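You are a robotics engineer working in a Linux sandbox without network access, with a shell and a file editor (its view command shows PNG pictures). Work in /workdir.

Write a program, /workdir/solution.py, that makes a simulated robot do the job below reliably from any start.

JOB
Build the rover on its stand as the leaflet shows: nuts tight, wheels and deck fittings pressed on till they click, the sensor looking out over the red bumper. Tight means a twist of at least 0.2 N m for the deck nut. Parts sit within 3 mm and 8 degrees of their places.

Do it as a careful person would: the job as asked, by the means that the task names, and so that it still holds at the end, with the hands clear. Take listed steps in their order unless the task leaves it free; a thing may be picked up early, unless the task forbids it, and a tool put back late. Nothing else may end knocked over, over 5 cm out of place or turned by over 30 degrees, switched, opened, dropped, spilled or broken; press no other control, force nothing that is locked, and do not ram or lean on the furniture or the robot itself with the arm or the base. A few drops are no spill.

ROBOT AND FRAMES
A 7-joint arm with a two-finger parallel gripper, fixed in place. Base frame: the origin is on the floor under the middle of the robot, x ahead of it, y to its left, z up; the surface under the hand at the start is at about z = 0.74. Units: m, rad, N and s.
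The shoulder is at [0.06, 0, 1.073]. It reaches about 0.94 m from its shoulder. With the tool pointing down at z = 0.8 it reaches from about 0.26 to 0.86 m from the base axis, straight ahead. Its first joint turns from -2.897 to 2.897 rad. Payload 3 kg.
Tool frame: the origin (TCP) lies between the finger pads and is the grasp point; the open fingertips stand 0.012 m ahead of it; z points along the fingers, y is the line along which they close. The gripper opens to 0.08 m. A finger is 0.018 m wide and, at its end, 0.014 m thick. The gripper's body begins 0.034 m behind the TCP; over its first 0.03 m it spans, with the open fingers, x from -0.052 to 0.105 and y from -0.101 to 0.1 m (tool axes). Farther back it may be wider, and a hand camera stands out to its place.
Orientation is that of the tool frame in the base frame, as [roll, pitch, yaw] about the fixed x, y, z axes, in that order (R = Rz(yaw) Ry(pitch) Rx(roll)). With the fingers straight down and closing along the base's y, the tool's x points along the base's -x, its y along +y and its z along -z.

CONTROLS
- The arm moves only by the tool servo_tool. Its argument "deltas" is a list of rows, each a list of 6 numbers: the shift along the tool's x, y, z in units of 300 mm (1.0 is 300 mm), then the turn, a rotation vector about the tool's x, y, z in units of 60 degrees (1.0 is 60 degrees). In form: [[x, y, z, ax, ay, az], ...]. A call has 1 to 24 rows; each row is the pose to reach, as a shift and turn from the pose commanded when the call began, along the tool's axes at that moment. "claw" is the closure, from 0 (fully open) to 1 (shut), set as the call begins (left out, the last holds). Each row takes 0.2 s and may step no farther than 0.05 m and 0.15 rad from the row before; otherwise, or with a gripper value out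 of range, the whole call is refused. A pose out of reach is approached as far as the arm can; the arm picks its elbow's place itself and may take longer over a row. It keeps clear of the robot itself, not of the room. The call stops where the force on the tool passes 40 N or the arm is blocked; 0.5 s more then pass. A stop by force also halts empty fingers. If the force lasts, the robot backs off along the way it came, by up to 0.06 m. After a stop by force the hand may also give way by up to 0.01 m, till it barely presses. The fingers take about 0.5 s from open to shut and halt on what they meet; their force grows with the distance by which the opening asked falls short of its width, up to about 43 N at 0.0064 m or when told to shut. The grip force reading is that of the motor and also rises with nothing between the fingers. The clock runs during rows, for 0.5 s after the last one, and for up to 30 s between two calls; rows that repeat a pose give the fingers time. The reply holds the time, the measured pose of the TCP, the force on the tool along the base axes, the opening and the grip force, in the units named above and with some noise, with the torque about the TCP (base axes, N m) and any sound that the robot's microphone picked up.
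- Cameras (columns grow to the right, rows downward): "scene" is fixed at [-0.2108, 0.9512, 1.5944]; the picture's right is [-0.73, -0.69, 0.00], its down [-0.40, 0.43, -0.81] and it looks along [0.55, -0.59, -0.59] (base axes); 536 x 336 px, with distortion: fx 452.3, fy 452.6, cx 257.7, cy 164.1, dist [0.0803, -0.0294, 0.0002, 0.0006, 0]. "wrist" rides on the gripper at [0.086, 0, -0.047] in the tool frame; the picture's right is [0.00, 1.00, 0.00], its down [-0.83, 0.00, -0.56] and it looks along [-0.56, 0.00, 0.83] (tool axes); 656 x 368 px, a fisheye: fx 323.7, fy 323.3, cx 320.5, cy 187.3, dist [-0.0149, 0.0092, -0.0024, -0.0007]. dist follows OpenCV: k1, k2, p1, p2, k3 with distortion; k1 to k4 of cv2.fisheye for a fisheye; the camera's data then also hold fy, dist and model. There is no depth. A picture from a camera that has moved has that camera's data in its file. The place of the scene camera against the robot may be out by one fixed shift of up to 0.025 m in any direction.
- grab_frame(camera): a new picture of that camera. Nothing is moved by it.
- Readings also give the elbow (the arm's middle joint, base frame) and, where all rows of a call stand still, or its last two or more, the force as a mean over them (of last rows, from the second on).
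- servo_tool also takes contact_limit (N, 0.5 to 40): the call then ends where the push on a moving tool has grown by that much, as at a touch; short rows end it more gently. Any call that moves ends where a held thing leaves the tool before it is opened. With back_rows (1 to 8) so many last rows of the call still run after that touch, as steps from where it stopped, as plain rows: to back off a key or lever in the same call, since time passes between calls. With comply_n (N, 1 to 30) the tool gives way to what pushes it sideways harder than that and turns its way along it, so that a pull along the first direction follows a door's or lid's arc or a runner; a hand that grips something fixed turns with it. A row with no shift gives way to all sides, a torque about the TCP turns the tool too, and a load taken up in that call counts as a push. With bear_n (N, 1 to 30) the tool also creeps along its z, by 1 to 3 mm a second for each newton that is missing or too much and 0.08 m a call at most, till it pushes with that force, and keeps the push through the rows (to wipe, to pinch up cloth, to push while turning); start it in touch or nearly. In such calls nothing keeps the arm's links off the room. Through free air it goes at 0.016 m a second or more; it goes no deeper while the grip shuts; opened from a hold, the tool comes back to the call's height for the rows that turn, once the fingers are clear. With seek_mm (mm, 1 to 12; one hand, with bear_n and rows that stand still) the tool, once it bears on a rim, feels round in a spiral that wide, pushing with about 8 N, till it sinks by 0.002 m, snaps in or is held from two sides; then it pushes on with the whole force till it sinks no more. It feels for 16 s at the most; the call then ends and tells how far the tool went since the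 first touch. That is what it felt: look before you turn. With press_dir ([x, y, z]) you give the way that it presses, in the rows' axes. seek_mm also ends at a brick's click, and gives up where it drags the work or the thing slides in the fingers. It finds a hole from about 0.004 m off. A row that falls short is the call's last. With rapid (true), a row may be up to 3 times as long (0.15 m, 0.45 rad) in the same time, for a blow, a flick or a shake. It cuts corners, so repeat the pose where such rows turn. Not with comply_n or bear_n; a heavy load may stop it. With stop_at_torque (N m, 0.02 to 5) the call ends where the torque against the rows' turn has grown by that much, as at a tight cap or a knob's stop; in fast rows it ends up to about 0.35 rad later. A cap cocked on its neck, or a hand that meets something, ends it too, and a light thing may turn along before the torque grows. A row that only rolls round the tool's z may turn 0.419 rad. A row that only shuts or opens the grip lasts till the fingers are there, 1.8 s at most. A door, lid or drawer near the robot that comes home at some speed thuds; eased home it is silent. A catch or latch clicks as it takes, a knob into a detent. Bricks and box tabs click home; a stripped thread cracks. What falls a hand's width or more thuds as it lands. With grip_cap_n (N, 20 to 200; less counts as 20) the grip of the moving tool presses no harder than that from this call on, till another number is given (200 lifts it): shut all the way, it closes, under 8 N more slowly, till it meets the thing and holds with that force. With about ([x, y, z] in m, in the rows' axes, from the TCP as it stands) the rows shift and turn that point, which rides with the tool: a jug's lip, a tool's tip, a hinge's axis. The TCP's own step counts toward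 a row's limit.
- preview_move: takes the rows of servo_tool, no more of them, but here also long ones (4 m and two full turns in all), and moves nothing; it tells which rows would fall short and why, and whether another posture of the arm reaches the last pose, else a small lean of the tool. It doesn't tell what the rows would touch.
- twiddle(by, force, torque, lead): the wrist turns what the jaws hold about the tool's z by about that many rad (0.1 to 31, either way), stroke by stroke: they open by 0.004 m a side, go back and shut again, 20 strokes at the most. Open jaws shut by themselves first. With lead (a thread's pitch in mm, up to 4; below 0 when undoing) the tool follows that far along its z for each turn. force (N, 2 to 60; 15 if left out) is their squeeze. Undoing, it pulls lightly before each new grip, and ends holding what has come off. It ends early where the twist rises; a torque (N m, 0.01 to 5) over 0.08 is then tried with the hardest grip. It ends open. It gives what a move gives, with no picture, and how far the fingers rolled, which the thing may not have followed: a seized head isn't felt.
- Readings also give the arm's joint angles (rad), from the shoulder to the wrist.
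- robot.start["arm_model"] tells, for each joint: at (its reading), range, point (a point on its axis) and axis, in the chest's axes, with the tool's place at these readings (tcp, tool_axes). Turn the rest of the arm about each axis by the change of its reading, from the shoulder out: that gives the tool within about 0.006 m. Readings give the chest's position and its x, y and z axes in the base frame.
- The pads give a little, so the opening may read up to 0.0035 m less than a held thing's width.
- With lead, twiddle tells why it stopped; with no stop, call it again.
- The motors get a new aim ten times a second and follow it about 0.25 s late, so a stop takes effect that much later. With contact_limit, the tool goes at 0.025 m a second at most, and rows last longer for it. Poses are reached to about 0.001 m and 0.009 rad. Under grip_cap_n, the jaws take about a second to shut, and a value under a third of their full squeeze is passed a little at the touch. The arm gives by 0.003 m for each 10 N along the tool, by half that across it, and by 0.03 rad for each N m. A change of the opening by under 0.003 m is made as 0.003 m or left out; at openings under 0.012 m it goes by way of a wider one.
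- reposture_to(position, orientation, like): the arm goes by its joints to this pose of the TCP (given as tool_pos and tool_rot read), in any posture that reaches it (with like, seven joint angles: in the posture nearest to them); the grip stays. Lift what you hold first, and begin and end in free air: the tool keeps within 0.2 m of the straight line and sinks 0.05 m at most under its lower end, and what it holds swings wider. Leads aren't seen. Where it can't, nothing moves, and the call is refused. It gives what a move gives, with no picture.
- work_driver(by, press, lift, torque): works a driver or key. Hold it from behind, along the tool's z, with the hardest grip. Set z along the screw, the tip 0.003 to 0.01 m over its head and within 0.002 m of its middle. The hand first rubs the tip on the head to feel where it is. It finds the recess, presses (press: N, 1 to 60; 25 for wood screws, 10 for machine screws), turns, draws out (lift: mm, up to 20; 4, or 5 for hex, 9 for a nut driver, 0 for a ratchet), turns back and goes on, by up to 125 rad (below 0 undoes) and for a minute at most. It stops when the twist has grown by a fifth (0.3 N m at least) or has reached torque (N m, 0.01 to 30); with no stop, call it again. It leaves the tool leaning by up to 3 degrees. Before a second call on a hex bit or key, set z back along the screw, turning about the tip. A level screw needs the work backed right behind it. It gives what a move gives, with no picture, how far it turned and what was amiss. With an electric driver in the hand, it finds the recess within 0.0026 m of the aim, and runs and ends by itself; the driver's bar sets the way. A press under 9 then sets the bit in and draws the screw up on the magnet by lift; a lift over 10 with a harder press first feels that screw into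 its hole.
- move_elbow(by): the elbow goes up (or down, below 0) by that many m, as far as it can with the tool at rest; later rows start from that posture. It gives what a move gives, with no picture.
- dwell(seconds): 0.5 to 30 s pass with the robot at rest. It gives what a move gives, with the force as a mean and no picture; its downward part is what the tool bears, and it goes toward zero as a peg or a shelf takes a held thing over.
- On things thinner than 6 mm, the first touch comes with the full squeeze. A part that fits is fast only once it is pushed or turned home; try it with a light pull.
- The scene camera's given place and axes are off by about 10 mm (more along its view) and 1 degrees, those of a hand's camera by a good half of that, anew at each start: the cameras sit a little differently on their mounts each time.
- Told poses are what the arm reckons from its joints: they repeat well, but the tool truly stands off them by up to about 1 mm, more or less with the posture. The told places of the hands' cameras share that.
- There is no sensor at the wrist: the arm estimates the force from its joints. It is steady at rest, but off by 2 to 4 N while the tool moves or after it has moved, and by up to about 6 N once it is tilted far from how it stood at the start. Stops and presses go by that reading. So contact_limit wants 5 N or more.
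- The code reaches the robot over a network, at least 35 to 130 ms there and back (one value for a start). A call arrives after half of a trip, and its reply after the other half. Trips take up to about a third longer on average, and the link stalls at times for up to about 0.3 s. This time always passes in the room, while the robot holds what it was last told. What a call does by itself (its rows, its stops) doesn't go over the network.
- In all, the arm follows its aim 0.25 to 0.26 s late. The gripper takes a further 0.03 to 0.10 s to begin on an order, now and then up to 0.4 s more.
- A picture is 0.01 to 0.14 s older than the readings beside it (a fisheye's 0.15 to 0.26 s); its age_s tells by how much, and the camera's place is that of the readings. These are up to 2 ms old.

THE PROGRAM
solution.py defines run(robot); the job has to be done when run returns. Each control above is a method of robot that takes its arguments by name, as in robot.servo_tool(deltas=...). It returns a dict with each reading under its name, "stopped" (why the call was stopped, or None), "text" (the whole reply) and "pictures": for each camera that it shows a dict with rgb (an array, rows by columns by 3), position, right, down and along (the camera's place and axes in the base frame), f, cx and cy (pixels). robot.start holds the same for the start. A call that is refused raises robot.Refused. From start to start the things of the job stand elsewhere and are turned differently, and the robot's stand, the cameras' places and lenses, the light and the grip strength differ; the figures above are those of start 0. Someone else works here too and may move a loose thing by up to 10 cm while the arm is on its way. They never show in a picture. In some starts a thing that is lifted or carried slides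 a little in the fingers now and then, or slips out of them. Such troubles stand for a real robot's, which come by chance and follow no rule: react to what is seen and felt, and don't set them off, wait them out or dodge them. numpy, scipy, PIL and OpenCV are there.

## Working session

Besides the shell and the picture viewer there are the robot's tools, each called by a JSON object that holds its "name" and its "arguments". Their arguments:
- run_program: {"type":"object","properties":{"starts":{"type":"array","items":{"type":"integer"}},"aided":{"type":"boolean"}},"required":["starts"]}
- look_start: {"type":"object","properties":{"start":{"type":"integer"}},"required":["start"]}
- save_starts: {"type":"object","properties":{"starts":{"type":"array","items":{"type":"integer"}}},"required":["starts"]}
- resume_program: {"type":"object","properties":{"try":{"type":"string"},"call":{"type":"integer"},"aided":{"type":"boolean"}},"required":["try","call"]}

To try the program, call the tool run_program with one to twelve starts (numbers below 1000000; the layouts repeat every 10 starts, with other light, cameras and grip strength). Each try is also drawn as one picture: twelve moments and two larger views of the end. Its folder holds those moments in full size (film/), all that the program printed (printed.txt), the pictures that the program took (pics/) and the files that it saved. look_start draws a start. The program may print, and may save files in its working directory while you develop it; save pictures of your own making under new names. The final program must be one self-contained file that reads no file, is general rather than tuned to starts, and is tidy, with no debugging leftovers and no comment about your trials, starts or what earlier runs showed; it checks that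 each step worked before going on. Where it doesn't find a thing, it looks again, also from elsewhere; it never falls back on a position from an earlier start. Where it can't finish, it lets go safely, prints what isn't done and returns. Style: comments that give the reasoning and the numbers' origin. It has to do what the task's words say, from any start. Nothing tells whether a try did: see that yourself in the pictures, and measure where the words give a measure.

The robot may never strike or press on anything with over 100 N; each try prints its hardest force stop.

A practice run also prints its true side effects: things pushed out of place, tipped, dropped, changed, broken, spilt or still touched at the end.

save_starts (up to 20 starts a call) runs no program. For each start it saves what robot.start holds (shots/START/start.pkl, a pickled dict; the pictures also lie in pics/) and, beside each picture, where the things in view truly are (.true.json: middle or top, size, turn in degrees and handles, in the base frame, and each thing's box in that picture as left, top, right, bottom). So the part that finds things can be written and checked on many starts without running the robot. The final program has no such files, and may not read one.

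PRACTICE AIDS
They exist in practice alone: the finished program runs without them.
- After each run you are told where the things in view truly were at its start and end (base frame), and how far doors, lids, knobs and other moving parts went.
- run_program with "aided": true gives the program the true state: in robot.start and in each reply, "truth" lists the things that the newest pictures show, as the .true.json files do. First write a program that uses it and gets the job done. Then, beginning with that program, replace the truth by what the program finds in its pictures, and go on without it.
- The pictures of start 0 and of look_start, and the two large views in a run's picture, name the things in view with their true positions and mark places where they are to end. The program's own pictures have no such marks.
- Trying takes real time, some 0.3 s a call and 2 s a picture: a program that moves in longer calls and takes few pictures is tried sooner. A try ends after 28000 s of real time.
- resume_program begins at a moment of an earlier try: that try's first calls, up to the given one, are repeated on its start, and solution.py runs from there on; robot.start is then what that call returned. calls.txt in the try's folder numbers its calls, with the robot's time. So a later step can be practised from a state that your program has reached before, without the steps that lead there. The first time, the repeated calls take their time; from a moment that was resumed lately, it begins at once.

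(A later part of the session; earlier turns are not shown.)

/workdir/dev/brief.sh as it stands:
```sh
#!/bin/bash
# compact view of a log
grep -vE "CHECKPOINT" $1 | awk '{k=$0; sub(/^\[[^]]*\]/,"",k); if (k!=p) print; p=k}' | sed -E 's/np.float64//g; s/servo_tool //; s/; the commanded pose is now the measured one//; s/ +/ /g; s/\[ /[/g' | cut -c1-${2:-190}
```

```bash
cd /workdir; cat v/dry3.log | grep -v "^\[" | cut -c1-170; for r in 120 123; do echo "== $r"; bash dev/brief.sh runs/017_start$r/log.txt 200 | grep -E "DROP|TROUBLE|BAFF|STUCK|askew|RESCUE|pressed|gather|no way|fell short|stopped in row [0-9]+: the force" | tail -n +10 | cut -c1-175; done
```

```text
done 10 bad 0 takes 24 simt 335 cpu 74 maxtravelcpu 4.0 carry rows 403 z pct [ 33.  41.  85. 126. 129.]
done 11 bad 0 takes 28 simt 354 cpu 116 maxtravelcpu 7.5 carry rows 407 z pct [ 33.  46.  89. 126. 126.]
done 12 bad 0 takes 26 simt 342 cpu 70 maxtravelcpu 3.4 carry rows 374 z pct [ 33.  41.  85. 126. 126.]
done 13 bad 0 takes 26 simt 338 cpu 68 maxtravelcpu 2.0 carry rows 369 z pct [ 33.  37.  83. 119. 126.]
done 14 bad 0 takes 28 simt 399 cpu 95 maxtravelcpu 3.8 carry rows 431 z pct [ 35.  38.  83. 119. 128.]
done 15 bad 0 takes 27 simt 386 cpu 100 maxtravelcpu 2.8 carry rows 480 z pct [ 33.  37.  74. 115. 130.]
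done 16 bad 0 takes 26 simt 327 cpu 79 maxtravelcpu 5.7 carry rows 376 z pct [ 35.  41.  85. 126. 130.]
done 17 bad 0 takes 28 simt 384 cpu 102 maxtravelcpu 3.6 carry rows 464 z pct [ 33.  41.  83. 121. 128.]
done 18 bad 0 takes 28 simt 412 cpu 95 maxtravelcpu 4.6 carry rows 514 z pct [ 33.  39.  83. 125. 135.]
done 19 bad 0 takes 26 simt 370 cpu 83 maxtravelcpu 3.9 carry rows 474 z pct [ 33.  38.  85. 126. 132.]
  FAIL 20 there is no way to take a beacon [(array([115.,  14.]), 0.33)]
done 20 bad 1 takes 23 simt 36 cpu 108 maxtravelcpu 4.9 carry rows 428 z pct [ 37.  48. 102. 126. 130.]
done 21 bad 0 takes 28 simt 359 cpu 105 maxtravelcpu 5.4 carry rows 403 z pct [ 35.  41.  83. 121. 129.]
done 22 bad 0 takes 25 simt 354 cpu 102 maxtravelcpu 3.8 carry rows 412 z pct [ 34.  41.  85. 123. 126.]
done 23 bad 0 takes 28 simt 387 cpu 117 maxtravelcpu 4.8 carry rows 477 z pct [ 36.  49. 102. 126. 130.]
done 24 bad 0 takes 27 simt 359 cpu 78 maxtravelcpu 6.7 carry rows 404 z pct [ 33.  41.  83. 126. 132.]
done 25 bad 0 takes 29 simt 409 cpu 74 maxtravelcpu 3.2 carry rows 478 z pct [ 33.  40.  83. 126. 126.]
done 26 bad 0 takes 24 simt 358 cpu 69 maxtravelcpu 3.6 carry rows 462 z pct [ 36.  41.  83. 121. 126.]
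done 27 bad 0 takes 26 simt 356 cpu 56 maxtravelcpu 2.1 carry rows 452 z pct [ 33.  37.  83. 119. 128.]
done 28 bad 0 takes 25 simt 345 cpu 65 maxtravelcpu 3.2 carry rows 415 z pct [ 33.  47. 103. 126. 132.]
done 29 bad 0 takes 27 simt 347 cpu 80 maxtravelcpu 3.6 carry rows 403 z pct [ 33.  46. 100. 126. 127.]
done 30 bad 0 takes 25 simt 382 cpu 81 maxtravelcpu 5.5 carry rows 527 z pct [ 33.  56.  85. 122. 138.]
done 31 bad 0 takes 25 simt 316 cpu 73 maxtravelcpu 5.7 carry rows 362 z pct [ 37.  64. 102. 125. 126.]
done 32 bad 0 takes 25 simt 364 cpu 64 maxtravelcpu 3.5 carry rows 436 z pct [ 33.  37.  77. 119. 128.]
done 33 bad 0 takes 27 simt 374 cpu 63 maxtravelcpu 3.7 carry rows 425 z pct [ 33.  41. 102. 126. 126.]
done 34 bad 0 takes 29 simt 369 cpu 72 maxtravelcpu 4.0 carry rows 398 z pct [ 33.  38.  85. 126. 127.]
done 35 bad 0 takes 28 simt 397 cpu 89 maxtravelcpu 3.7 carry rows 452 z pct [ 33.  41.  83. 126. 128.]
done 36 bad 0 takes 26 simt 358 cpu 75 maxtravelcpu 4.2 carry rows 400 z pct [ 33.  41.  85. 122. 126.]
  FAIL 37 there is no way to take a beacon [(array([-124.,  -10.]), 0.79)]
done 37 bad 1 takes 27 simt 32 cpu 122 maxtravelcpu 2.5 carry rows 387 z pct [ 33.  40.  83. 119. 135.]
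done 38 bad 0 takes 28 simt 368 cpu 72 maxtravelcpu 2.8 carry rows 449 z pct [ 33.  37.  83. 119. 126.]
done 39 bad 0 takes 26 simt 364 cpu 72 maxtravelcpu 3.2 carry rows 450 z pct [ 33.  41.  93. 126. 126.]
done 40 bad 0 takes 27 simt 399 cpu 83 maxtravelcpu 4.3 carry rows 504 z pct [ 35.  48.  85. 126. 130.]
done 41 bad 0 takes 28 simt 384 cpu 105 maxtravelcpu 8.6 carry rows 487 z pct [ 33.  60. 103. 125. 129.]
done 42 bad 0 takes 25 simt 336 cpu 50 maxtravelcpu 3.4 carry rows 384 z pct [ 36.  41.  83. 120. 126.]
done 43 bad 0 takes 28 simt 402 cpu 52 maxtravelcpu 2.7 carry rows 509 z pct [ 33.  37.  83. 118. 126.]
done 44 bad 0 takes 24 simt 356 cpu 45 maxtravelcpu 2.4 carry rows 456 z pct [ 34.  38.  83. 125. 127.]
done 45 bad 0 takes 26 simt 383 cpu 56 maxtravelcpu 2.8 carry rows 435 z pct [ 34.  41.  83. 120. 132.]
done 46 bad 0 takes 25 simt 347 cpu 67 maxtravelcpu 2.8 carry rows 404 z pct [ 37.  37.  83. 121. 129.]
done 47 bad 0 takes 30 simt 401 cpu 117 maxtravelcpu 5.4 carry rows 454 z pct [ 36.  41.  83. 118. 126.]
done 48 bad 0 takes 29 simt 395 cpu 96 maxtravelcpu 5.7 carry rows 456 z pct [ 33.  37.  78. 121. 135.]
done 49 bad 0 takes 26 simt 368 cpu 86 maxtravelcpu 4.2 carry rows 455 z pct [ 33.  39.  83. 119. 126.]
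== 120
[56 t151 c55] ## DROP power pack at [-99. -75. 49.]
[56 t151 c55] TROUBLE the part slipped out
[66 t166 c57] gather power pack [(0.88)]
[142 t352 c95] ## DROP motor at [7. -76. 50.]
[142 t352 c95] TROUBLE the part slipped out
[152 t370 c99] gather motor [(0.49)]
[186 t453 c118] ## DROP motor at [-24. -103. 33.]
[186 t453 c118] TROUBLE the part slipped out
[196 t470 c121] gather motor [(0.59)]
[196 t470 c132] gather spacer [(0.17), (0.1)]
[200 t492 c138] askew spacer ((0.0), (0.04440161291431578), array([0.4799, 0.4652, 0.7484]))
[207 t512 c148] gather spacer [(0.11), (0.1)]
[211 t531 c153] askew spacer ((0.0), (0.0), array([0.4121, 0.312 , 0.7519]))
[231 t574 c186] gather spacer []
[231 t574 c190] askew spacer ((0.0), (0.033459238589501054), array([0.4818, 0.4718, 0.7451]))
[231 t574 c194] askew spacer ((0.12155562828147633), (0.16581496201309145), array([0.6869, 0.2267, 0.7708]))
[238 t623 c201] askew close 0.2718 0.364 [721.95 289.39 817.69] [-70.53 -16.9 -86.07] truth drive motor off [226. 30.3 60.8] yaw 94.0 tilt 0
[298 t754 c220] ## DROP spacer at [-59. -91. 46.]
[298 t754 c220] TROUBLE the part slipped out
[308 t768 c222] gather spacer [(0.73)]
[314 t790 c229] TROUBLE the spacer is not squarely in the fingers
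[321 t803 c230] gather spacer [(0.71)]
[336 t842 c239] BAFFLED [(array([-266., -112., 23.]), array([0.8017, -0.4198, 0.4255]))]
[336 t842 c239] TROUBLE there is no way to take a spacer
[343 t854 c244] gather spacer []
[343 t854 c247] askew spacer ((0.1917266833737274), (0.26451471190256987), array([0.6752, 0.1111, 0.7705]))
[349 t874 c251] askew close 0.165 0.2443 [715.18 182.03 824.3 ] [-62.51 -65.7 -73.49] truth spacer off [208.2 1. 19.4] yaw 92.0 tilt 0
[356 t893 c257] gather spacer []
[356 t893 c260] askew spacer ((0.0), (0.146379308925965), array([0.5515, 0.0739, 0.7549]))
[377 t942 c288] gather spacer []
[377 t942 c291] askew spacer ((0.0), (0.019309605258643434), array([0.4817, 0.4708, 0.7442]))
[377 t942 c295] askew spacer ((0.4433102201006141), (0.6266369385102464), array([0.6909, 0.3154, 0.7518]))
[384 t989 c299] askew close 0.2411 0.3135 [693.41 315.89 750.4 ] [-73.93 -82.44 -82.68] truth drive motor off [199.4 86.9 -54.5] yaw 180.0 tilt 90
[384 t989 c303] askew spacer ((0.0), (0.023874536916422294), array([0.3871, -0.1761, 0.7458]))
[384 t989 c305] askew spacer ((0.17983376299731008), (0.3037106616031053), array([0.6609, -0.0366, 0.7539]))
[390 t1010 c311] askew close 0.216 0.3076 [670.93 7.66 779.66] [-111.95 68.06 -104.13] truth deck nut off [121.9 103.6 32.7] yaw -8.0 tilt 0
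[410 t1052 c345] gather spacer [(0.39), (0.13), (0.12), (0.12)]
[417 t1102 c349] askew spacer ((0.0), (0.23865819338793623), array([0.4743, 0.4714, 0.7517]))
[417 t1102 c352] askew spacer ((0.33657309650395995), (0.4834317135052295), array([0.6825, 0.228 , 0.7704]))
[424 t1124 c357] askew close 0.2198 0.354 [721.22 149.85 837.37] [-100.47 -107.12 -37.04] truth spacer off [214.2 -31.1 32.4] yaw 92.0 tilt 0
[424 t1124 c359] askew spacer ((0.0), (0.2429089905805917), array([0.3891, -0.1725, 0.7477]))
[424 t1124 c362] askew spacer ((0.2829056379414744), (0.3995551862843995), array([0.6627, -0.0744, 0.7627]))
[430 t1146 c367] askew close 0.1881 0.2868 [664.98 -74.93 763.1 ] [-83.16 -87.62 -83.56] truth deck nut off [115.9 21.1 16.2] yaw -8.0 tilt 0
[451 t1190 c395] gather spacer []
[451 t1190 c398] askew spacer ((0.0), (0.025410172887491218), array([0.482 , 0.4707, 0.7459]))
[451 t1190 c401] askew spacer ((0.43865836466848523), (0.6359905798750048), array([0.6911, 0.3151, 0.7516]))
[458 t1236 c406] askew close 0.2768 0.3813 [691.48 315.69 749.1 ] [-73.95 -96.08 -82.63] truth drive motor off [197.4 86.7 -55.8] yaw 180.0 tilt 90
[458 t1236 c407] BAFFLED [(array([-236., -136., -45.]), array([0.8804, 0.4006, -0.2537]))]
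[458 t1236 c407] TROUBLE there is no way to take a spacer
[465 t1253 c413] gather spacer []
[465 t1253 c416] askew spacer ((0.15927644014174722), (0.22078060219671183), array([0.6816, 0.2249, 0.7605]))
[472 t1274 c420] askew close 0.2073 0.2899 [686.88 228.59 779.26] [-72.7 -77.82 -59. ] truth spacer off [179.9 47.6 -25.6] yaw 92.0 tilt 0
[479 t1295 c427] gather spacer []
[479 t1295 c430] askew spacer ((0.08010048466028112), (0.21555907794772622), array([0.2576, 0.2252, 0.7535]))
[500 t1345 c459] gather spacer [(0.29), (0.11)]
[504 t1379 c465] askew spacer ((0.0), (0.04586906734150438), array([0.4818, 0.4699, 0.7461]))
[504 t1379 c469] askew spacer ((0.4268480128324692), (0.6105412847426438), array([0.6902, 0.3151, 0.7514]))
[511 t1403 c474] askew close 0.2594 0.3758 [684.59 208.59 759.62] [48.21 -84.34 117.81] truth spacer off [177.5 27.6 -45.3] yaw 92.0 tilt 0
[511 t1403 c478] askew spacer ((0.0), (0.098714731992537), array([0.3859, -0.1762, 0.751 ]))
[511 t1403 c481] askew spacer ((0.4204373041873109), (0.5492218255674266), array([0.6574, -0.0694, 0.7611]))
[518 t1430 c486] askew close 0.1849 0.2756 [714.14 71.67 840.14] [-41.34 -50.32 -89.88] truth drive motor off [220.1 -61.4 35.2] yaw 179.0 tilt 90
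[538 t1474 c516] gather spacer [(0.38), (0.12)]
[542 t1511 c519] askew spacer ((0.0), (0.18761215853255808), array([0.4735, 0.4692, 0.7521]))
[542 t1511 c521] askew spacer ((0.24778733724837743), (0.3526685843966221), array([0.6856, 0.2203, 0.7656]))
[548 t1531 c525] askew close 0.2863 0.3852 [688.76 236.79 771.08] [44.69 -103.74 82.5 ] truth spacer off [181.7 55.8 -33.8] yaw 92.0 tilt 0
[548 t1531 c528] BAFFLED [(array([-234., -57., -23.]), array([0.8105, -0.566 , -0.1508]))]
[548 t1531 c528] TROUBLE there is no way to take a spacer
[555 t1549 c533] gather spacer []
[555 t1549 c536] askew spacer ((0.19112647288448878), (0.270465453890758), array([0.6787, 0.123 , 0.7712]))
[562 t1570 c540] askew close 0.2529 0.3461 [689.72 231.84 770.51] [-64.79 -45.62 -64.84] truth spacer off [182.7 50.8 -34.4] yaw 92.0 tilt 0
[569 t1590 c545] gather spacer []
[569 t1590 c547] askew spacer ((7.378470058625012e-05), (0.009190125430121265), array([0.5431, 0.0689, 0.7548]))
[590 t1637 c569] gather spacer []
[590 t1637 c571] askew spacer ((0.0), (0.05638275242832083), array([0.4803, 0.4695, 0.745 ]))
[590 t1637 c574] askew spacer ((0.4584382609423544), (0.6254996325423846), array([0.6909, 0.3154, 0.7506]))
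[597 t1676 c577] askew close 0.3563 0.4826 [691.23 315.74 748.41] [-73.09 -90.41 -84.23] truth drive motor off [197.2 86.8 -56.5] yaw 180.0 tilt 90
[597 t1676 c578] BAFFLED [(array([-236., -136., -46.]), array([0.913 , 0.3643, -0.1835]))]
[597 t1676 c578] STUCK there is no way to take a spacer
[605 t1697 c581] ## DROP deck at [-16. 45. 91.]
[605 t1697 c581] TROUBLE the part slipped out
[615 t1712 c583] gather deck [(0.23)]
[617 t1717 c587] askew deck ((0.8260655971997831), (0.8946299873767617), array([0.4552, 0.0425, 0.7622]))
[624 t1734 c591] askew close 0.8521 0.9074 [467.53 44.59 752.88] [3. 15.46 -177.49] truth rover deck off [-0.8 0.5 0.3] yaw -88.0 tilt 10
[645 t1784 c599] ## DROP nut at [-75. 109. 22.]
[645 t1784 c599] TROUBLE the part slipped out
[655 t1800 c602] gather nut [(0.35)]
[657 t1806 c606] askew nut ((0.6059664463988987), (0.8397359578254517), array([0.5283, 0.0707, 0.7481]))
[664 t1823 c610] askew close 0.5707 0.816 [528.63 70.92 747.58] [46.01 168.28 7.5 ] truth deck nut off [0.6 -0.1 0.6] yaw -37.0 tilt 0
[704 t2051 c619] ## DROP wheel at [-59. 100. 16.]
[704 t2051 c619] TROUBLE the part slipped out
[714 t2068 c622] gather wheel [(0.6)]
[723 t2097 c631] ## DROP wheel at [-64. 115. 17.]
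[723 t2097 c631] TROUBLE the part slipped out
[733 t2114 c638] gather wheel []
[733 t2114 c643] askew wheel ((9.36019464801712e-05), (0.2751622366813095), array([0.7006, 0.1051, 0.8114]))
[740 t2141 c647] gather wheel [(0.28), (0.22), (0.12)]
[742 t2148 c651] askew wheel ((0.36562785431000144), (0.8633003287819403), array([0.5126, 0.1151, 0.7638]))
[749 t2165 c656] askew close 0.4038 0.7808 [513.02 115.25 762.83] [-8.09 -30.55 -1.05] truth rover wheel off [-0.1 0.3 0. ] yaw -82.0 tilt 31
[810 t2321 c678] deltas=5 claw=1.0 F [-1.4, 1.5, -1.1] M [0.01, 0.04, 0.19] w 0.0 ['stopped in row 5: the force on the tool passed its limit at 40 N (the readings are from aft
[810 t2321 c678] TROUBLE the arm was stopped on its way
[817 t2334 c685] gather wheel [(0.55), (0.14)]
[819 t2346 c691] askew wheel ((0.009035723417560138), (0.2713743810114733), array([0.6798, 0.0423, 0.7611]))
[826 t2368 c694] gather wheel [(0.2)]
[826 t2368 c699] askew wheel ((0.3944927734707442), (0.8417533811990247), array([0.5092, 0.1273, 0.7611]))
[832 t2390 c706] askew close 0.3415 0.7899 [509.34 127.36 761.38] [-6.8 -25.47 17.02] truth rover wheel off [0.2 0.4 0.6] yaw -79.0 tilt 25
[859 t2479 c761] BAFFLED [(array([-54., 54., -33.]), array([0.4055, -0.1772, 0.8968]))]
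[859 t2479 c761] TROUBLE there is no way to take a wheel
[866 t2498 c776] BAFFLED [(array([-56., 54., -33.]), array([0.4146, -0.1547, 0.8968]))]
[866 t2498 c776] TROUBLE there is no way to take a wheel
[873 t2526 c787] BAFFLED [(array([-57., 53., -33.]), array([0.4114, -0.1627, 0.8968]))]
[873 t2526 c787] TROUBLE there is no way to take a wheel
[880 t2549 c799] BAFFLED [(array([-57., 53., -33.]), array([0.4144, -0.1545, 0.8969]))]
[880 t2549 c799] STUCK there is no way to take a wheel
== 123
[33 t106 c61] TROUBLE the part slipped out
[43 t120 c64] gather power pack [(0.75)]
[77 t200 c79] ## DROP motor at [-37. 25. 72.]
[77 t200 c79] TROUBLE the part slipped out
[87 t215 c83] gather motor []
[87 t215 c91] askew motor ((0.39815001926858357), (0.7339004166403639), array([0.4719, 0.5089, 0.8124]))
[94 t240 c98] askew close 0.4372 0.7762 [464.7 512.05 810.83] [4.78 -21.62 -114.11] truth drive motor off [-0.3 0. 0.2] yaw -116.0 tilt 74
[114 t293 c111] ## DROP motor at [-9. -88. 34.]
[114 t293 c111] TROUBLE the part slipped out
[124 t307 c117] gather motor [(0.41), (0.37)]
[203 t488 c157] TROUBLE the part slipped out
[213 t504 c160] gather motor [(0.51)]
[259 t609 c183] ## DROP spacer at [-104. -3. 45.]
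[259 t609 c183] TROUBLE the part slipped out
[269 t626 c207] gather spacer [(0.33), (0.24), (0.2), (0.18), (0.17), (0.17), (0.15)]
[275 t661 c213] askew spacer ((0.34787732717011105), (0.5500902564919721), array([0.5077, 0.7797, 0.7662]))
[281 t674 c219] askew close 0.2951 0.4061 [585.33 700.74 762.16] [-58.8 -26.67 -128.54] truth spacer off [118.3 -43.3 11.2] yaw 75.0 tilt 0
[306 t733 c233] BAFFLED [(array([-255., 1., -32.]), array([0.7696, 0.0583, 0.6359]))]
[306 t733 c233] TROUBLE there is no way to take a spacer
[313 t747 c242] gather spacer []
[313 t747 c246] askew spacer ((0.22711721867448767), (0.32495108379249726), array([0.5046, 0.7756, 0.7688]))
[319 t766 c250] askew close 0.2645 0.373 [598.08 690.14 760.36] [-69.82 -8.99 -128.21] truth spacer off [103. 124.1 9.4] yaw -41.0 tilt 0
[319 t766 c252] BAFFLED [(array([-257., 17., -34.]), array([0.8006, -0.1665, 0.5757]))]
[319 t766 c252] TROUBLE there is no way to take a spacer
[326 t784 c255] BAFFLED [(array([-258., 15., -34.]), array([0.791 , -0.2071, 0.5757]))]
[326 t784 c255] TROUBLE there is no way to take a spacer
[333 t798 c257] BAFFLED [(array([-258., 14., -34.]), array([0.789 , -0.2146, 0.5757]))]
[333 t798 c257] STUCK there is no way to take a spacer
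[341 t820 c264] ## DROP deck at [49. 131. 86.]
[341 t820 c264] TROUBLE the part slipped out
[351 t836 c266] gather deck [(0.89)]
[399 t1089 c279] ## DROP wheel at [-64. 114. 16.]
[399 t1089 c279] TROUBLE the part slipped out
[409 t1106 c283] gather wheel [(0.46)]
[418 t1133 c288] ## DROP wheel at [-58. 105. 16.]
[418 t1133 c288] TROUBLE the part slipped out
[428 t1149 c297] gather wheel []
[428 t1149 c317] gather sensor [(0.37), (0.35), (0.31), (0.25), (0.22), (0.22), (0.22), (0.18), (0.15), (0.14), (0.12)]
[436 t1195 c323] askew wheel ((0.6906627549699824), (0.9088817850831558), array([0.5197, 0.483 , 0.7882]))
[443 t1213 c329] askew close 0.6478 0.8717 [519.69 483.12 788.43] [15.09 92.76 -58.96] truth rover wheel off [-0.2 -0. 0.4] yaw 36.0 tilt 89
[443 t1213 c333] askew sensor ((0.07644747459255095), (0.193255340789795), array([0.651 , 0.6388, 0.7714]))
[450 t1238 c342] gather sensor [(0.79), (0.14)]
[561 t1513 c406] ## DROP control unit at [-16. 85. 63.]
[561 t1513 c406] TROUBLE the part slipped out
[571 t1528 c408] gather control unit [(0.73)]
[578 t1546 c411] TROUBLE the control unit is not squarely in the fingers
[585 t1560 c412] gather control unit [(0.73)]
[604 t1604 c421] TROUBLE the control unit is not squarely in the fingers
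[611 t1616 c423] gather control unit [(0.76)]
[611 t1616 c489] BAFFLED [(array([-5., 129., -32.]), array([1. , 0. , 0.0001]))]
[611 t1616 c489] TROUBLE there is no way to take a control unit
[618 t1659 c570] BAFFLED [(array([-2., 127., -32.]), array([1. , 0.0005, 0.0005]))]
[618 t1659 c570] TROUBLE there is no way to take a control unit
[625 t1702 c689] BAFFLED [(array([9., 121., -32.]), array([1. , 0.0008, 0.0007]))]
[625 t1702 c689] TROUBLE there is no way to take a control unit
[632 t1745 c799] BAFFLED [(array([9., 121., -32.]), array([1. , 0.001 , 0.0009]))]
[632 t1745 c799] STUCK there is no way to take a control unit
[632 t1745 c1306] BAFFLED [(array([127., 318., -46.]), array([-0. , 1. , 0.0001])), (array([101., -105., -46.]), array([0. , 1. , 0.0005]))]
[632 t1745 c1306] STUCK there is no way to take a beacon
[632 t1745 c1333] BAFFLED [(array([59., 245., -31.]), array([-0.0016, -0.0004, 1. ]))]
[632 t1745 c1333] STUCK there is no way to take a sensor
```

```bash
cd /workdir && for r in 125 127 129; do echo "== $r"; bash dev/brief.sh runs/017_start$r/log.txt 200 | grep -E "DROP|TROUBLE|BAFF|STUCK|askew|RESCUE|pressed|gather|no way|fell short|stopped in row [0-9]+: the force" | tail -n +10 | grep -v "slipped out" | sed -E 's/([0-9]\.[0-9]{2})[0-9]+/\1/g' | cut -c1-150; done
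```

```text
== 125
[85 t204 c66] ## DROP motor at [-26. -42. 70.]
[96 t220 c69] gather motor [(0.59)]
[104 t248 c81] ## DROP motor at [69. -95. 34.]
[114 t264 c84] gather motor [(0.5)]
[156 t354 c103] TROUBLE the motor is not where it was
[163 t367 c106] gather motor [(0.58)]
[211 t476 c130] ## DROP spacer at [-57. -18. 79.]
[221 t490 c138] gather spacer []
[221 t490 c142] askew spacer ((0.24), (0.34), array([0.44, 0.71 , 0.76]))
[227 t511 c148] askew close 0.26 0.36 [379.15 779.22 765.76] [-26.63 -64.62 -51.23] truth drive motor off [49.2 197.2 -39.1] yaw -136.0 tilt 90
[254 t583 c166] BAFFLED [(array([-213., -153., -29.]), array([0.91, 0.10, 0.38]))]
[254 t583 c166] TROUBLE there is no way to take a spacer
[261 t596 c170] gather spacer []
[261 t596 c174] askew spacer ((0.23), (0.32), array([0.40, 0.79, 0.82]))
[267 t613 c179] askew close 0.18 0.33 [400.93 794.64 825.02] [-67.64 13.02 -80.07] truth drive motor off [72. 214.6 20.1] yaw -135.0 tilt 90
[274 t634 c186] gather spacer []
[274 t634 c190] askew spacer ((0.54), (0.93), array([0.36, 0.57, 0.80]))
[281 t658 c195] askew close 0.41 0.58 [436.38 728.03 763.92] [-78.55 -21.83 -81.85] truth spacer off [75.4 157. -41. ] yaw -23.0 tilt 0
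[281 t658 c199] BAFFLED [(array([-219., -77., -30.]), array([0.85, -0.42, 0.28]))]
[281 t658 c199] TROUBLE there is no way to take a spacer
[288 t679 c204] BAFFLED [(array([-222., -77., -30.]), array([0.83, -0.46, 0.28]))]
[288 t679 c204] TROUBLE there is no way to take a spacer
[295 t696 c209] gather spacer []
[295 t696 c213] askew spacer ((0.25), (0.34), array([0.50, 0.66, 0.77]))
[302 t717 c218] askew close 0.27 0.41 [428.34 776.78 834.95] [-9.99 -65.54 -40.31] truth spacer off [67.4 205.7 30. ] yaw -23.0 tilt 0
[302 t717 c221] BAFFLED [(array([-248., -118., 41.]), array([0.87, 0.21, 0.42]))]
[302 t717 c221] STUCK there is no way to take a spacer
[310 t741 c224] ## DROP deck at [-5. 22. 78.]
[320 t754 c226] gather deck [(0.87)]
[343 t804 c233] ## DROP nut at [-54. 10. 69.]
[353 t818 c235] gather nut []
[353 t818 c238] askew nut ((0.23), (0.67), array([0.38, 0.55, 0.82]))
[360 t835 c243] askew close 0.33 0.65 [387.42 552.87 828.39] [-129.91 -121.7 -0.74] truth deck nut off [-0.6 -0.1 0.4] yaw 37.0 tilt 0
[410 t1084 c254] ## DROP wheel at [49. 126. 17.]
[420 t1099 c256] gather wheel [(0.69)]
[471 t1200 c271] ## DROP wheel at [-54. -127. 12.]
[481 t1215 c273] gather wheel [(0.71)]
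[481 t1215 c275] gather nut []
[481 t1215 c279] askew nut ((0.15), (0.45), array([0.42, 0.54, 0.82]))
[488 t1235 c284] askew close 0.42 0.74 [417.11 542.55 827.69] [137.2 114.85 0.46] truth deck nut off [0.1 0.5 0.7] yaw 32.0 tilt 0
[535 t1343 c304] ## DROP control unit at [49. -116. 79.]
[545 t1356 c305] gather control unit [(0.65)]
[547 t1364 c307] TROUBLE the control unit is not where it was
[554 t1377 c309] gather control unit [(0.62)]
[601 t1479 c320] ## DROP beacon at [94. 38. 74.]
[611 t1495 c322] gather beacon [(0.79)]
[611 t1495 c686] BAFFLED [(array([187., 359., -46.]), array([0., 1., 0.])), (array([77., 95., -46.]), array([-0. , 1. , 0.00]))]
[611 t1495 c686] TROUBLE there is no way to take a beacon
[618 t1538 c1257] BAFFLED [(array([188., 358., -46.]), array([0. , 1. , 0.00])), (array([77., 95., -46.]), array([-0. , 1. , 0.00]))]
[618 t1538 c1257] TROUBLE there is no way to take a beacon
[625 t1581 c1680] BAFFLED [(array([188., 358., -46.]), array([0. , 1. , 0.00])), (array([77., 95., -46.]), array([-0. , 1. , 0.00]))]
[625 t1581 c1680] TROUBLE there is no way to take a beacon
[632 t1623 c2043] BAFFLED [(array([188., 358., -46.]), array([0. , 1. , 0.00])), (array([77., 95., -46.]), array([-0. , 1. , 0.00]))]
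[632 t1623 c2043] STUCK there is no way to take a beacon
[632 t1623 c2201] BAFFLED [(array([-185., 327., -43.]), array([-0.99, 0.00, 0.06]))]
[632 t1623 c2201] STUCK there is no way to take a sensor
== 127
[71 t172 c51] ## DROP motor at [-19. -89. 50.]
[81 t186 c54] gather motor [(0.63)]
[89 t213 c63] ## DROP motor at [-39. -50. 48.]
[100 t228 c65] gather motor []
[100 t228 c71] askew motor ((0.44), (0.75), array([0.46, 0.58 , 0.81]))
[107 t249 c77] askew close 0.47 0.76 [473.03 575.66 809.69] [54.9 -161.14 -22.38] truth drive motor off [-0.5 -0.1 -0. ] yaw -142.0 tilt 73
[188 t413 c101] TROUBLE the motor is not where it was
[195 t425 c103] gather motor [(0.6)]
[216 t477 c114] ## DROP spacer at [62. -36. 60.]
[226 t491 c129] gather spacer [(0.31), (0.24), (0.19), (0.12), (0.11)]
[232 t513 c135] askew spacer ((0.50), (0.92), array([0.40, 0.49, 0.82 ]))
[239 t530 c141] askew close 0.52 0.93 [405.33 499.35 827.92] [-0.85 0.14 -81.58] truth spacer off [-0.7 0.2 0.9] yaw 173.0 tilt 0
[288 t647 c167] ## DROP nut at [43. 136. 13.]
[298 t662 c170] gather nut [(0.28)]
[300 t668 c175] askew nut ((0.53), (0.86), array([0.54, 0.39, 0.74]))
[307 t685 c180] askew close 0.46 0.73 [540.54 394.51 747.39] [-107.2 140.45 1.02] truth deck nut off [-0.5 0.5 0.4] yaw 4.0 tilt 0
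[384 t1169 c201] ## DROP wheel at [-57. 130. 16.]
[394 t1185 c203] gather wheel [(0.46)]
[403 t1210 c209] ## DROP wheel at [-58. -107. 16.]
[413 t1226 c210] gather wheel [(0.7)]
[506 t1424 c236] ## DROP control unit at [15. -43. 87.]
[516 t1437 c239] gather control unit []
[516 t1437 c244] askew control unit ((0.55), (0.87), array([0.43, 0.54, 0.83]))
[523 t1457 c248] askew close 0.54 0.89 [436.64 543.97 832.05] [0.15 -0.12 50.68] truth drive motor off [20.6 20. 27.1] yaw 46.0 tilt 91
[550 t1519 c370] BAFFLED [(array([-127., 460., -46.]), array([0. , 1. , 0.00])), (array([138., 121., -46.]), array([0. , 1. , 0.00]))]
[550 t1519 c370] TROUBLE there is no way to take a beacon
[557 t1561 c598] BAFFLED [(array([-127., 460., -46.]), array([0. , 1. , 0.00])), (array([138., 121., -46.]), array([0. , 1. , 0.00]))]
[557 t1561 c598] TROUBLE there is no way to take a beacon
[564 t1603 c810] BAFFLED [(array([-127., 460., -46.]), array([0. , 1. , 0.00])), (array([138., 121., -46.]), array([0. , 1. , 0.00]))]
[564 t1603 c810] TROUBLE there is no way to take a beacon
[571 t1645 c998] BAFFLED [(array([-127., 460., -46.]), array([0. , 1. , 0.00])), (array([138., 121., -46.]), array([0. , 1. , 0.00]))]
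[571 t1645 c998] STUCK there is no way to take a beacon
[571 t1645 c1205] BAFFLED [(array([90., 239., -43.]), array([-0.99, -0.00, 0.06]))]
[571 t1645 c1205] STUCK there is no way to take a sensor
== 129
[45 t123 c50] ## DROP power pack at [-53. -26. 92.]
[55 t137 c53] gather power pack [(0.28)]
[55 t137 c55] gather nut [(0.3)]
[59 t150 c62] askew power pack ((0.66), (0.84), array([0.49, 0.49, 0.80]))
[66 t170 c68] askew close 0.69 0.86 [490.81 495.33 809.83] [0.04 0.1 -103.98] truth power pack off [-1.2 1.3 0.8] yaw 166.0 tilt 0
[66 t170 c75] askew nut ((0.38), (0.66), array([0.61, 0.55, 0.74]))
[72 t196 c81] askew close 0.44 0.72 [612.79 550.34 747.61] [101.91 148.13 0.46] truth deck nut off [-1.2 0.3 0.6] yaw 143.0 tilt 0
[121 t307 c98] ## DROP motor at [-40. -48. 49.]
[131 t321 c101] gather motor []
[131 t321 c106] askew motor ((0.22), (0.59), array([0.47 , 0.50, 0.80]))
[138 t342 c113] askew close 0.25 0.55 [476.82 503.1 806.62] [-65.9 160.2 -17.54] truth drive motor off [-4.5 4.8 -9.2] yaw -134.0 tilt 22
[145 t364 c114] gather motor []
[145 t364 c120] askew motor ((0.23), (0.63), array([0.47, 0.50, 0.80]))
[152 t384 c127] askew close 0.24 0.56 [476.96 502.65 806.5 ] [-65.63 159.91 -16.98] truth drive motor off [-4.4 4.3 -9.3] yaw -134.0 tilt 22
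[173 t427 c134] gather motor [(0.28), (0.13), (0.11)]
[178 t441 c135] askew motor None
[178 t441 c141] askew motor ((0.18), (0.64), array([0.47, 0.50, 0.80]))
[185 t462 c149] askew close 0.23 0.53 [476.78 502.94 806.97] [-66.02 159.99 -17.87] truth drive motor off [-4.6 4.6 -8.9] yaw -134.0 tilt 22
[185 t462 c149] askew motor None
[205 t503 c155] gather motor [(0.29), (0.15)]
[208 t513 c156] askew motor None
[208 t513 c164] askew motor ((0.14), (0.56), array([0.47, 0.50, 0.80]))
[215 t538 c170] askew close 0.24 0.61 [476.58 502.64 807.48] [-62.25 148.74 -42.9 ] truth drive motor off [-4.1 3.5 -10.8] yaw -134.0 tilt 22
[215 t538 c170] askew motor None
[236 t591 c182] ## DROP motor at [47. -80. 47.]
[246 t606 c185] gather motor [(0.57)]
[246 t606 c191] askew motor ((0.22), (0.47), array([0.47, 0.51, 0.79]))
[253 t627 c197] askew close 0.24 0.53 [476.85 502.66 806.86] [-66.15 159.74 -17.87] truth drive motor off [-4.5 4.3 -9. ] yaw -134.0 tilt 22
[260 t648 c198] gather motor []
[260 t648 c204] askew motor ((0.22), (0.63), array([0.47, 0.50, 0.80]))
[267 t669 c210] askew close 0.24 0.52 [477.04 502.63 806.37] [-65.91 158.96 -17.4 ] truth drive motor off [-4.3 4.3 -9.5] yaw -134.0 tilt 22
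[288 t714 c217] gather motor [(0.28), (0.21)]
[291 t726 c218] askew motor None
[291 t726 c223] askew motor ((0.17), (0.65), array([0.47, 0.50 , 0.80]))
[298 t748 c229] askew close 0.25 0.54 [476.41 502.78 806.73] [-66.74 160.6 -15.72] truth drive motor off [-5. 4.4 -8.9] yaw -134.0 tilt 22
[298 t748 c229] askew motor None
[318 t786 c234] gather motor [(0.31), (0.14)]
[321 t795 c234] askew motor None
[321 t795 c241] askew motor ((0.16), (0.55), array([0.48, 0.49, 0.81]))
[328 t818 c245] askew close 0.24 0.55 [476.85 503.13 806.69] [-65.75 159.45 -17.03] truth drive motor off [-4.5 4.8 -9.1] yaw -134.0 tilt 22
[328 t818 c245] askew motor None
[357 t881 c257] gather motor [(0.53), (0.39)]
[359 t887 c262] askew motor ((0.18), (0.54), array([0.47, 0.50 , 0.80]))
[366 t907 c268] askew close 0.26 0.61 [476.65 502.74 807.48] [-62.02 147.39 -45.96] truth drive motor off [-3.9 3.5 -11.1] yaw -134.0 tilt 22
[373 t927 c269] gather motor []
[373 t927 c274] askew motor ((0.27), (0.73), array([0.47, 0.50, 0.80]))
[380 t948 c280] askew close 0.25 0.64 [476.44 502.5 807.4 ] [-62.75 148.23 -44.33] truth drive motor off [-4.2 3.3 -11. ] yaw -134.0 tilt 22
[401 t989 c285] gather motor [(0.29), (0.14)]
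[404 t999 c286] askew motor None
[404 t999 c292] askew motor ((0.16), (0.65), array([0.47, 0.50 , 0.80]))
[411 t1022 c298] askew close 0.23 0.53 [476.57 502.86 806.88] [-68.19 160.54 -14.3 ] truth drive motor off [-5. 4.4 -8.6] yaw -134.0 tilt 22
[411 t1022 c298] askew motor None
[431 t1060 c304] gather motor [(0.33), (0.14)]
[434 t1071 c305] askew motor None
[434 t1071 c312] askew motor ((0.15), (0.56), array([0.47, 0.50, 0.80 ]))
[441 t1093 c316] askew close 0.25 0.63 [476.71 502.75 807.11] [-62.54 148.71 -43.04] truth drive motor off [-4. 3.6 -11.2] yaw -134.0 tilt 22
[441 t1093 c316] askew motor None
[511 t1247 c341] gather motor [(0.24)]
[514 t1258 c343] askew motor None
[514 t1258 c349] askew motor ((0.20), (0.64), array([0.46, 0.50, 0.80]))
[521 t1281 c355] askew close 0.26 0.59 [475.16 504.25 807.04] [-67.2 160.49 -14.54] truth drive motor off [-4.3 3.9 -8.5] yaw -134.0 tilt 21
[521 t1281 c356] askew motor None
[541 t1321 c362] gather motor [(0.3), (0.14)]
[544 t1331 c362] askew motor None
[544 t1331 c369] askew motor ((0.24), (0.67), array([0.47, 0.50 , 0.80]))
[551 t1353 c375] askew close 0.41 0.78 [475.22 504.24 807.15] [-33.68 78.66 -113.89] truth drive motor off [3.4 -3.6 -14.3] yaw -134.0 tilt 21
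[551 t1353 c377] BAFFLED [(array([-39., -37., 5.]), array([0.00, -0.93, 0.35]))]
[551 t1353 c377] TROUBLE there is no way to take a motor
[558 t1374 c380] gather nut [(0.25)]
[560 t1378 c384] askew nut ((0.38), (0.67), array([0.61, 0.54, 0.75]))
[567 t1395 c389] askew close 0.43 0.71 [612.81 550.47 747.97] [-179.01 9.92 -1.19] truth deck nut off [-1.2 0.5 1. ] yaw 143.0 tilt 0
[567 t1395 c396] BAFFLED [(array([-39., -35., 5.]), array([0.00 , -0.93, 0.35]))]
[567 t1395 c396] TROUBLE there is no way to take a motor
[574 t1420 c398] gather nut [(0.27)]
[576 t1424 c403] askew nut ((0.46), (0.72), array([0.61, 0.55, 0.74]))
[582 t1442 c408] askew close 0.43 0.70 [612.77 550.79 747.24] [-129.37 123.85 3.01] truth deck nut off [-1.2 0.8 0.2] yaw 143.0 tilt 0
[582 t1442 c415] BAFFLED [(array([-39., -35., 5.]), array([0.00, -0.93, 0.35]))]
[582 t1442 c415] TROUBLE there is no way to take a motor
[589 t1466 c418] gather nut [(0.25)]
[591 t1471 c422] askew nut ((0.40), (0.68), array([0.61, 0.55, 0.74]))
[598 t1488 c427] askew close 0.41 0.68 [613.07 550.52 747.81] [109.09 142.37 2.92] truth deck nut off [-0.9 0.5 0.8] yaw 143.0 tilt 0
[598 t1488 c434] BAFFLED [(array([-39., -35., 6.]), array([0.00, -0.93, 0.35]))]
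[598 t1488 c434] STUCK there is no way to take a motor
[607 t1517 c437] ## DROP spacer at [65. -41. 66.]
[617 t1531 c444] gather spacer [(0.2), (0.12), (0.1)]
[624 t1550 c448] askew spacer ((0.40), (0.86), array([0.40, 0.42, 0.82]))
[631 t1568 c452] askew close 0.34 0.85 [400.29 429.71 828.09] [-1.7 -0.6 -137.93] truth spacer off [-1.8 0.6 1.1] yaw 117.0 tilt 0
[644 t1598 c474] BAFFLED [(array([115., -27., -43.]), array([-0.00, -0. , 1. ]))]
[644 t1598 c474] TROUBLE there is no way to take a spacer
[651 t1623 c491] BAFFLED [(array([115., -26., -42.]), array([-0.00, -0.00, 1. ]))]
[651 t1623 c491] TROUBLE there is no way to take a spacer
[658 t1652 c508] BAFFLED [(array([115., -26., -42.]), array([-0.00, -0.00, 1. ]))]
[658 t1652 c508] TROUBLE there is no way to take a spacer
[665 t1681 c530] BAFFLED [(array([115., -26., -42.]), array([-0.00, -0.00, 1. ]))]
[665 t1681 c530] STUCK there is no way to take a spacer
[674 t1725 c537] ## DROP deck at [-45. 104. 90.]
[684 t1740 c539] gather deck [(0.82)]
[754 t2070 c561] ## DROP wheel at [-34. 137. 15.]
[764 t2084 c563] gather wheel [(0.69)]
[773 t2108 c567] ## DROP wheel at [57. -103. 16.]
[783 t2124 c569] gather wheel [(0.67)]
[783 t2124 c569] gather motor [(0.25)]
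[783 t2124 c574] askew motor ((0.41), (0.86), array([0.48 , 0.50, 0.79]))
[790 t2144 c579] askew close 0.22 0.87 [474.63 508.92 803.12] [10.12 -23. -135.23] truth drive motor off [5.9 -5.5 -9.2] yaw -136.0 tilt 30
[840 t2249 c595] ## DROP control unit at [75. 116. 52.]
[850 t2264 c596] gather control unit [(0.6)]
[910 t2393 c618] ## DROP beacon at [41. 138. 21.]
[920 t2408 c619] gather beacon [(0.64)]
[925 t2424 c625] TROUBLE the beacon did not come along
[935 t2438 c626] gather beacon [(0.72)]
[963 t2505 c645] gather beacon [(0.63)]
[978 t2541 c654] TROUBLE the beacon is not where it was
[1071 t2738 c681] ## DROP sensor at [79. -72. 111.]
[1081 t2752 c684] gather sensor [(0.65)]
[1081 t2752 c684] gather spacer [(0.51)]
```

```bash
cd /workdir; ls; wc -l src/*; ls dev; ls runs | tail -20
```

```text
dev
pics
runs
shots
solution.py
src
src_bak1
src_bak2
src_bak3
start0
v
    95 src/a_geom.py
   204 src/b_solid.py
   130 src/c_shapes.py
   204 src/d_picture.py
   310 src/e_find.py
   314 src/f_arm.py
   273 src/g_plan.py
   202 src/h_scene.py
   215 src/i_job.py
   167 src/j_job.py
   164 src/z_dev.py
  2278 total
ba.py
base.py
brief.sh
build.py
cal.pkl
dry.py
ds.py
e1.py
e2.py
e3.py
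e4.py
e5.py
fing.pkl
he0.pkl
kin.py
layouts.json
lib.py
mc.py
mont.py
parts.pkl
pfit.py
rect.py
s.py
show.py
sim.py
t1.py
t10.py
t11.py
t12.py
t13.py
t2.py
t20.py
t21.py
t22.py
t23.py
t24.py
t25.py
t26.py
t3.py
t30.py
t31.py
t32.py
t33.py
t34.py
t35.py
t36.py
t37.py
t38.py
t4.py
t5.py
t6.py
t7.py
t8.py
t9.py
top.py
truth.json
truth.py
worlds.pkl
010_start0
011_start0
012_start0
013_start0
014_start0
015_start100
015_start103
015_start105
015_start107
015_start109
016_start111
016_start112
016_start114
016_start116
016_start118
017_start120
017_start123
017_start125
017_start127
017_start129
```

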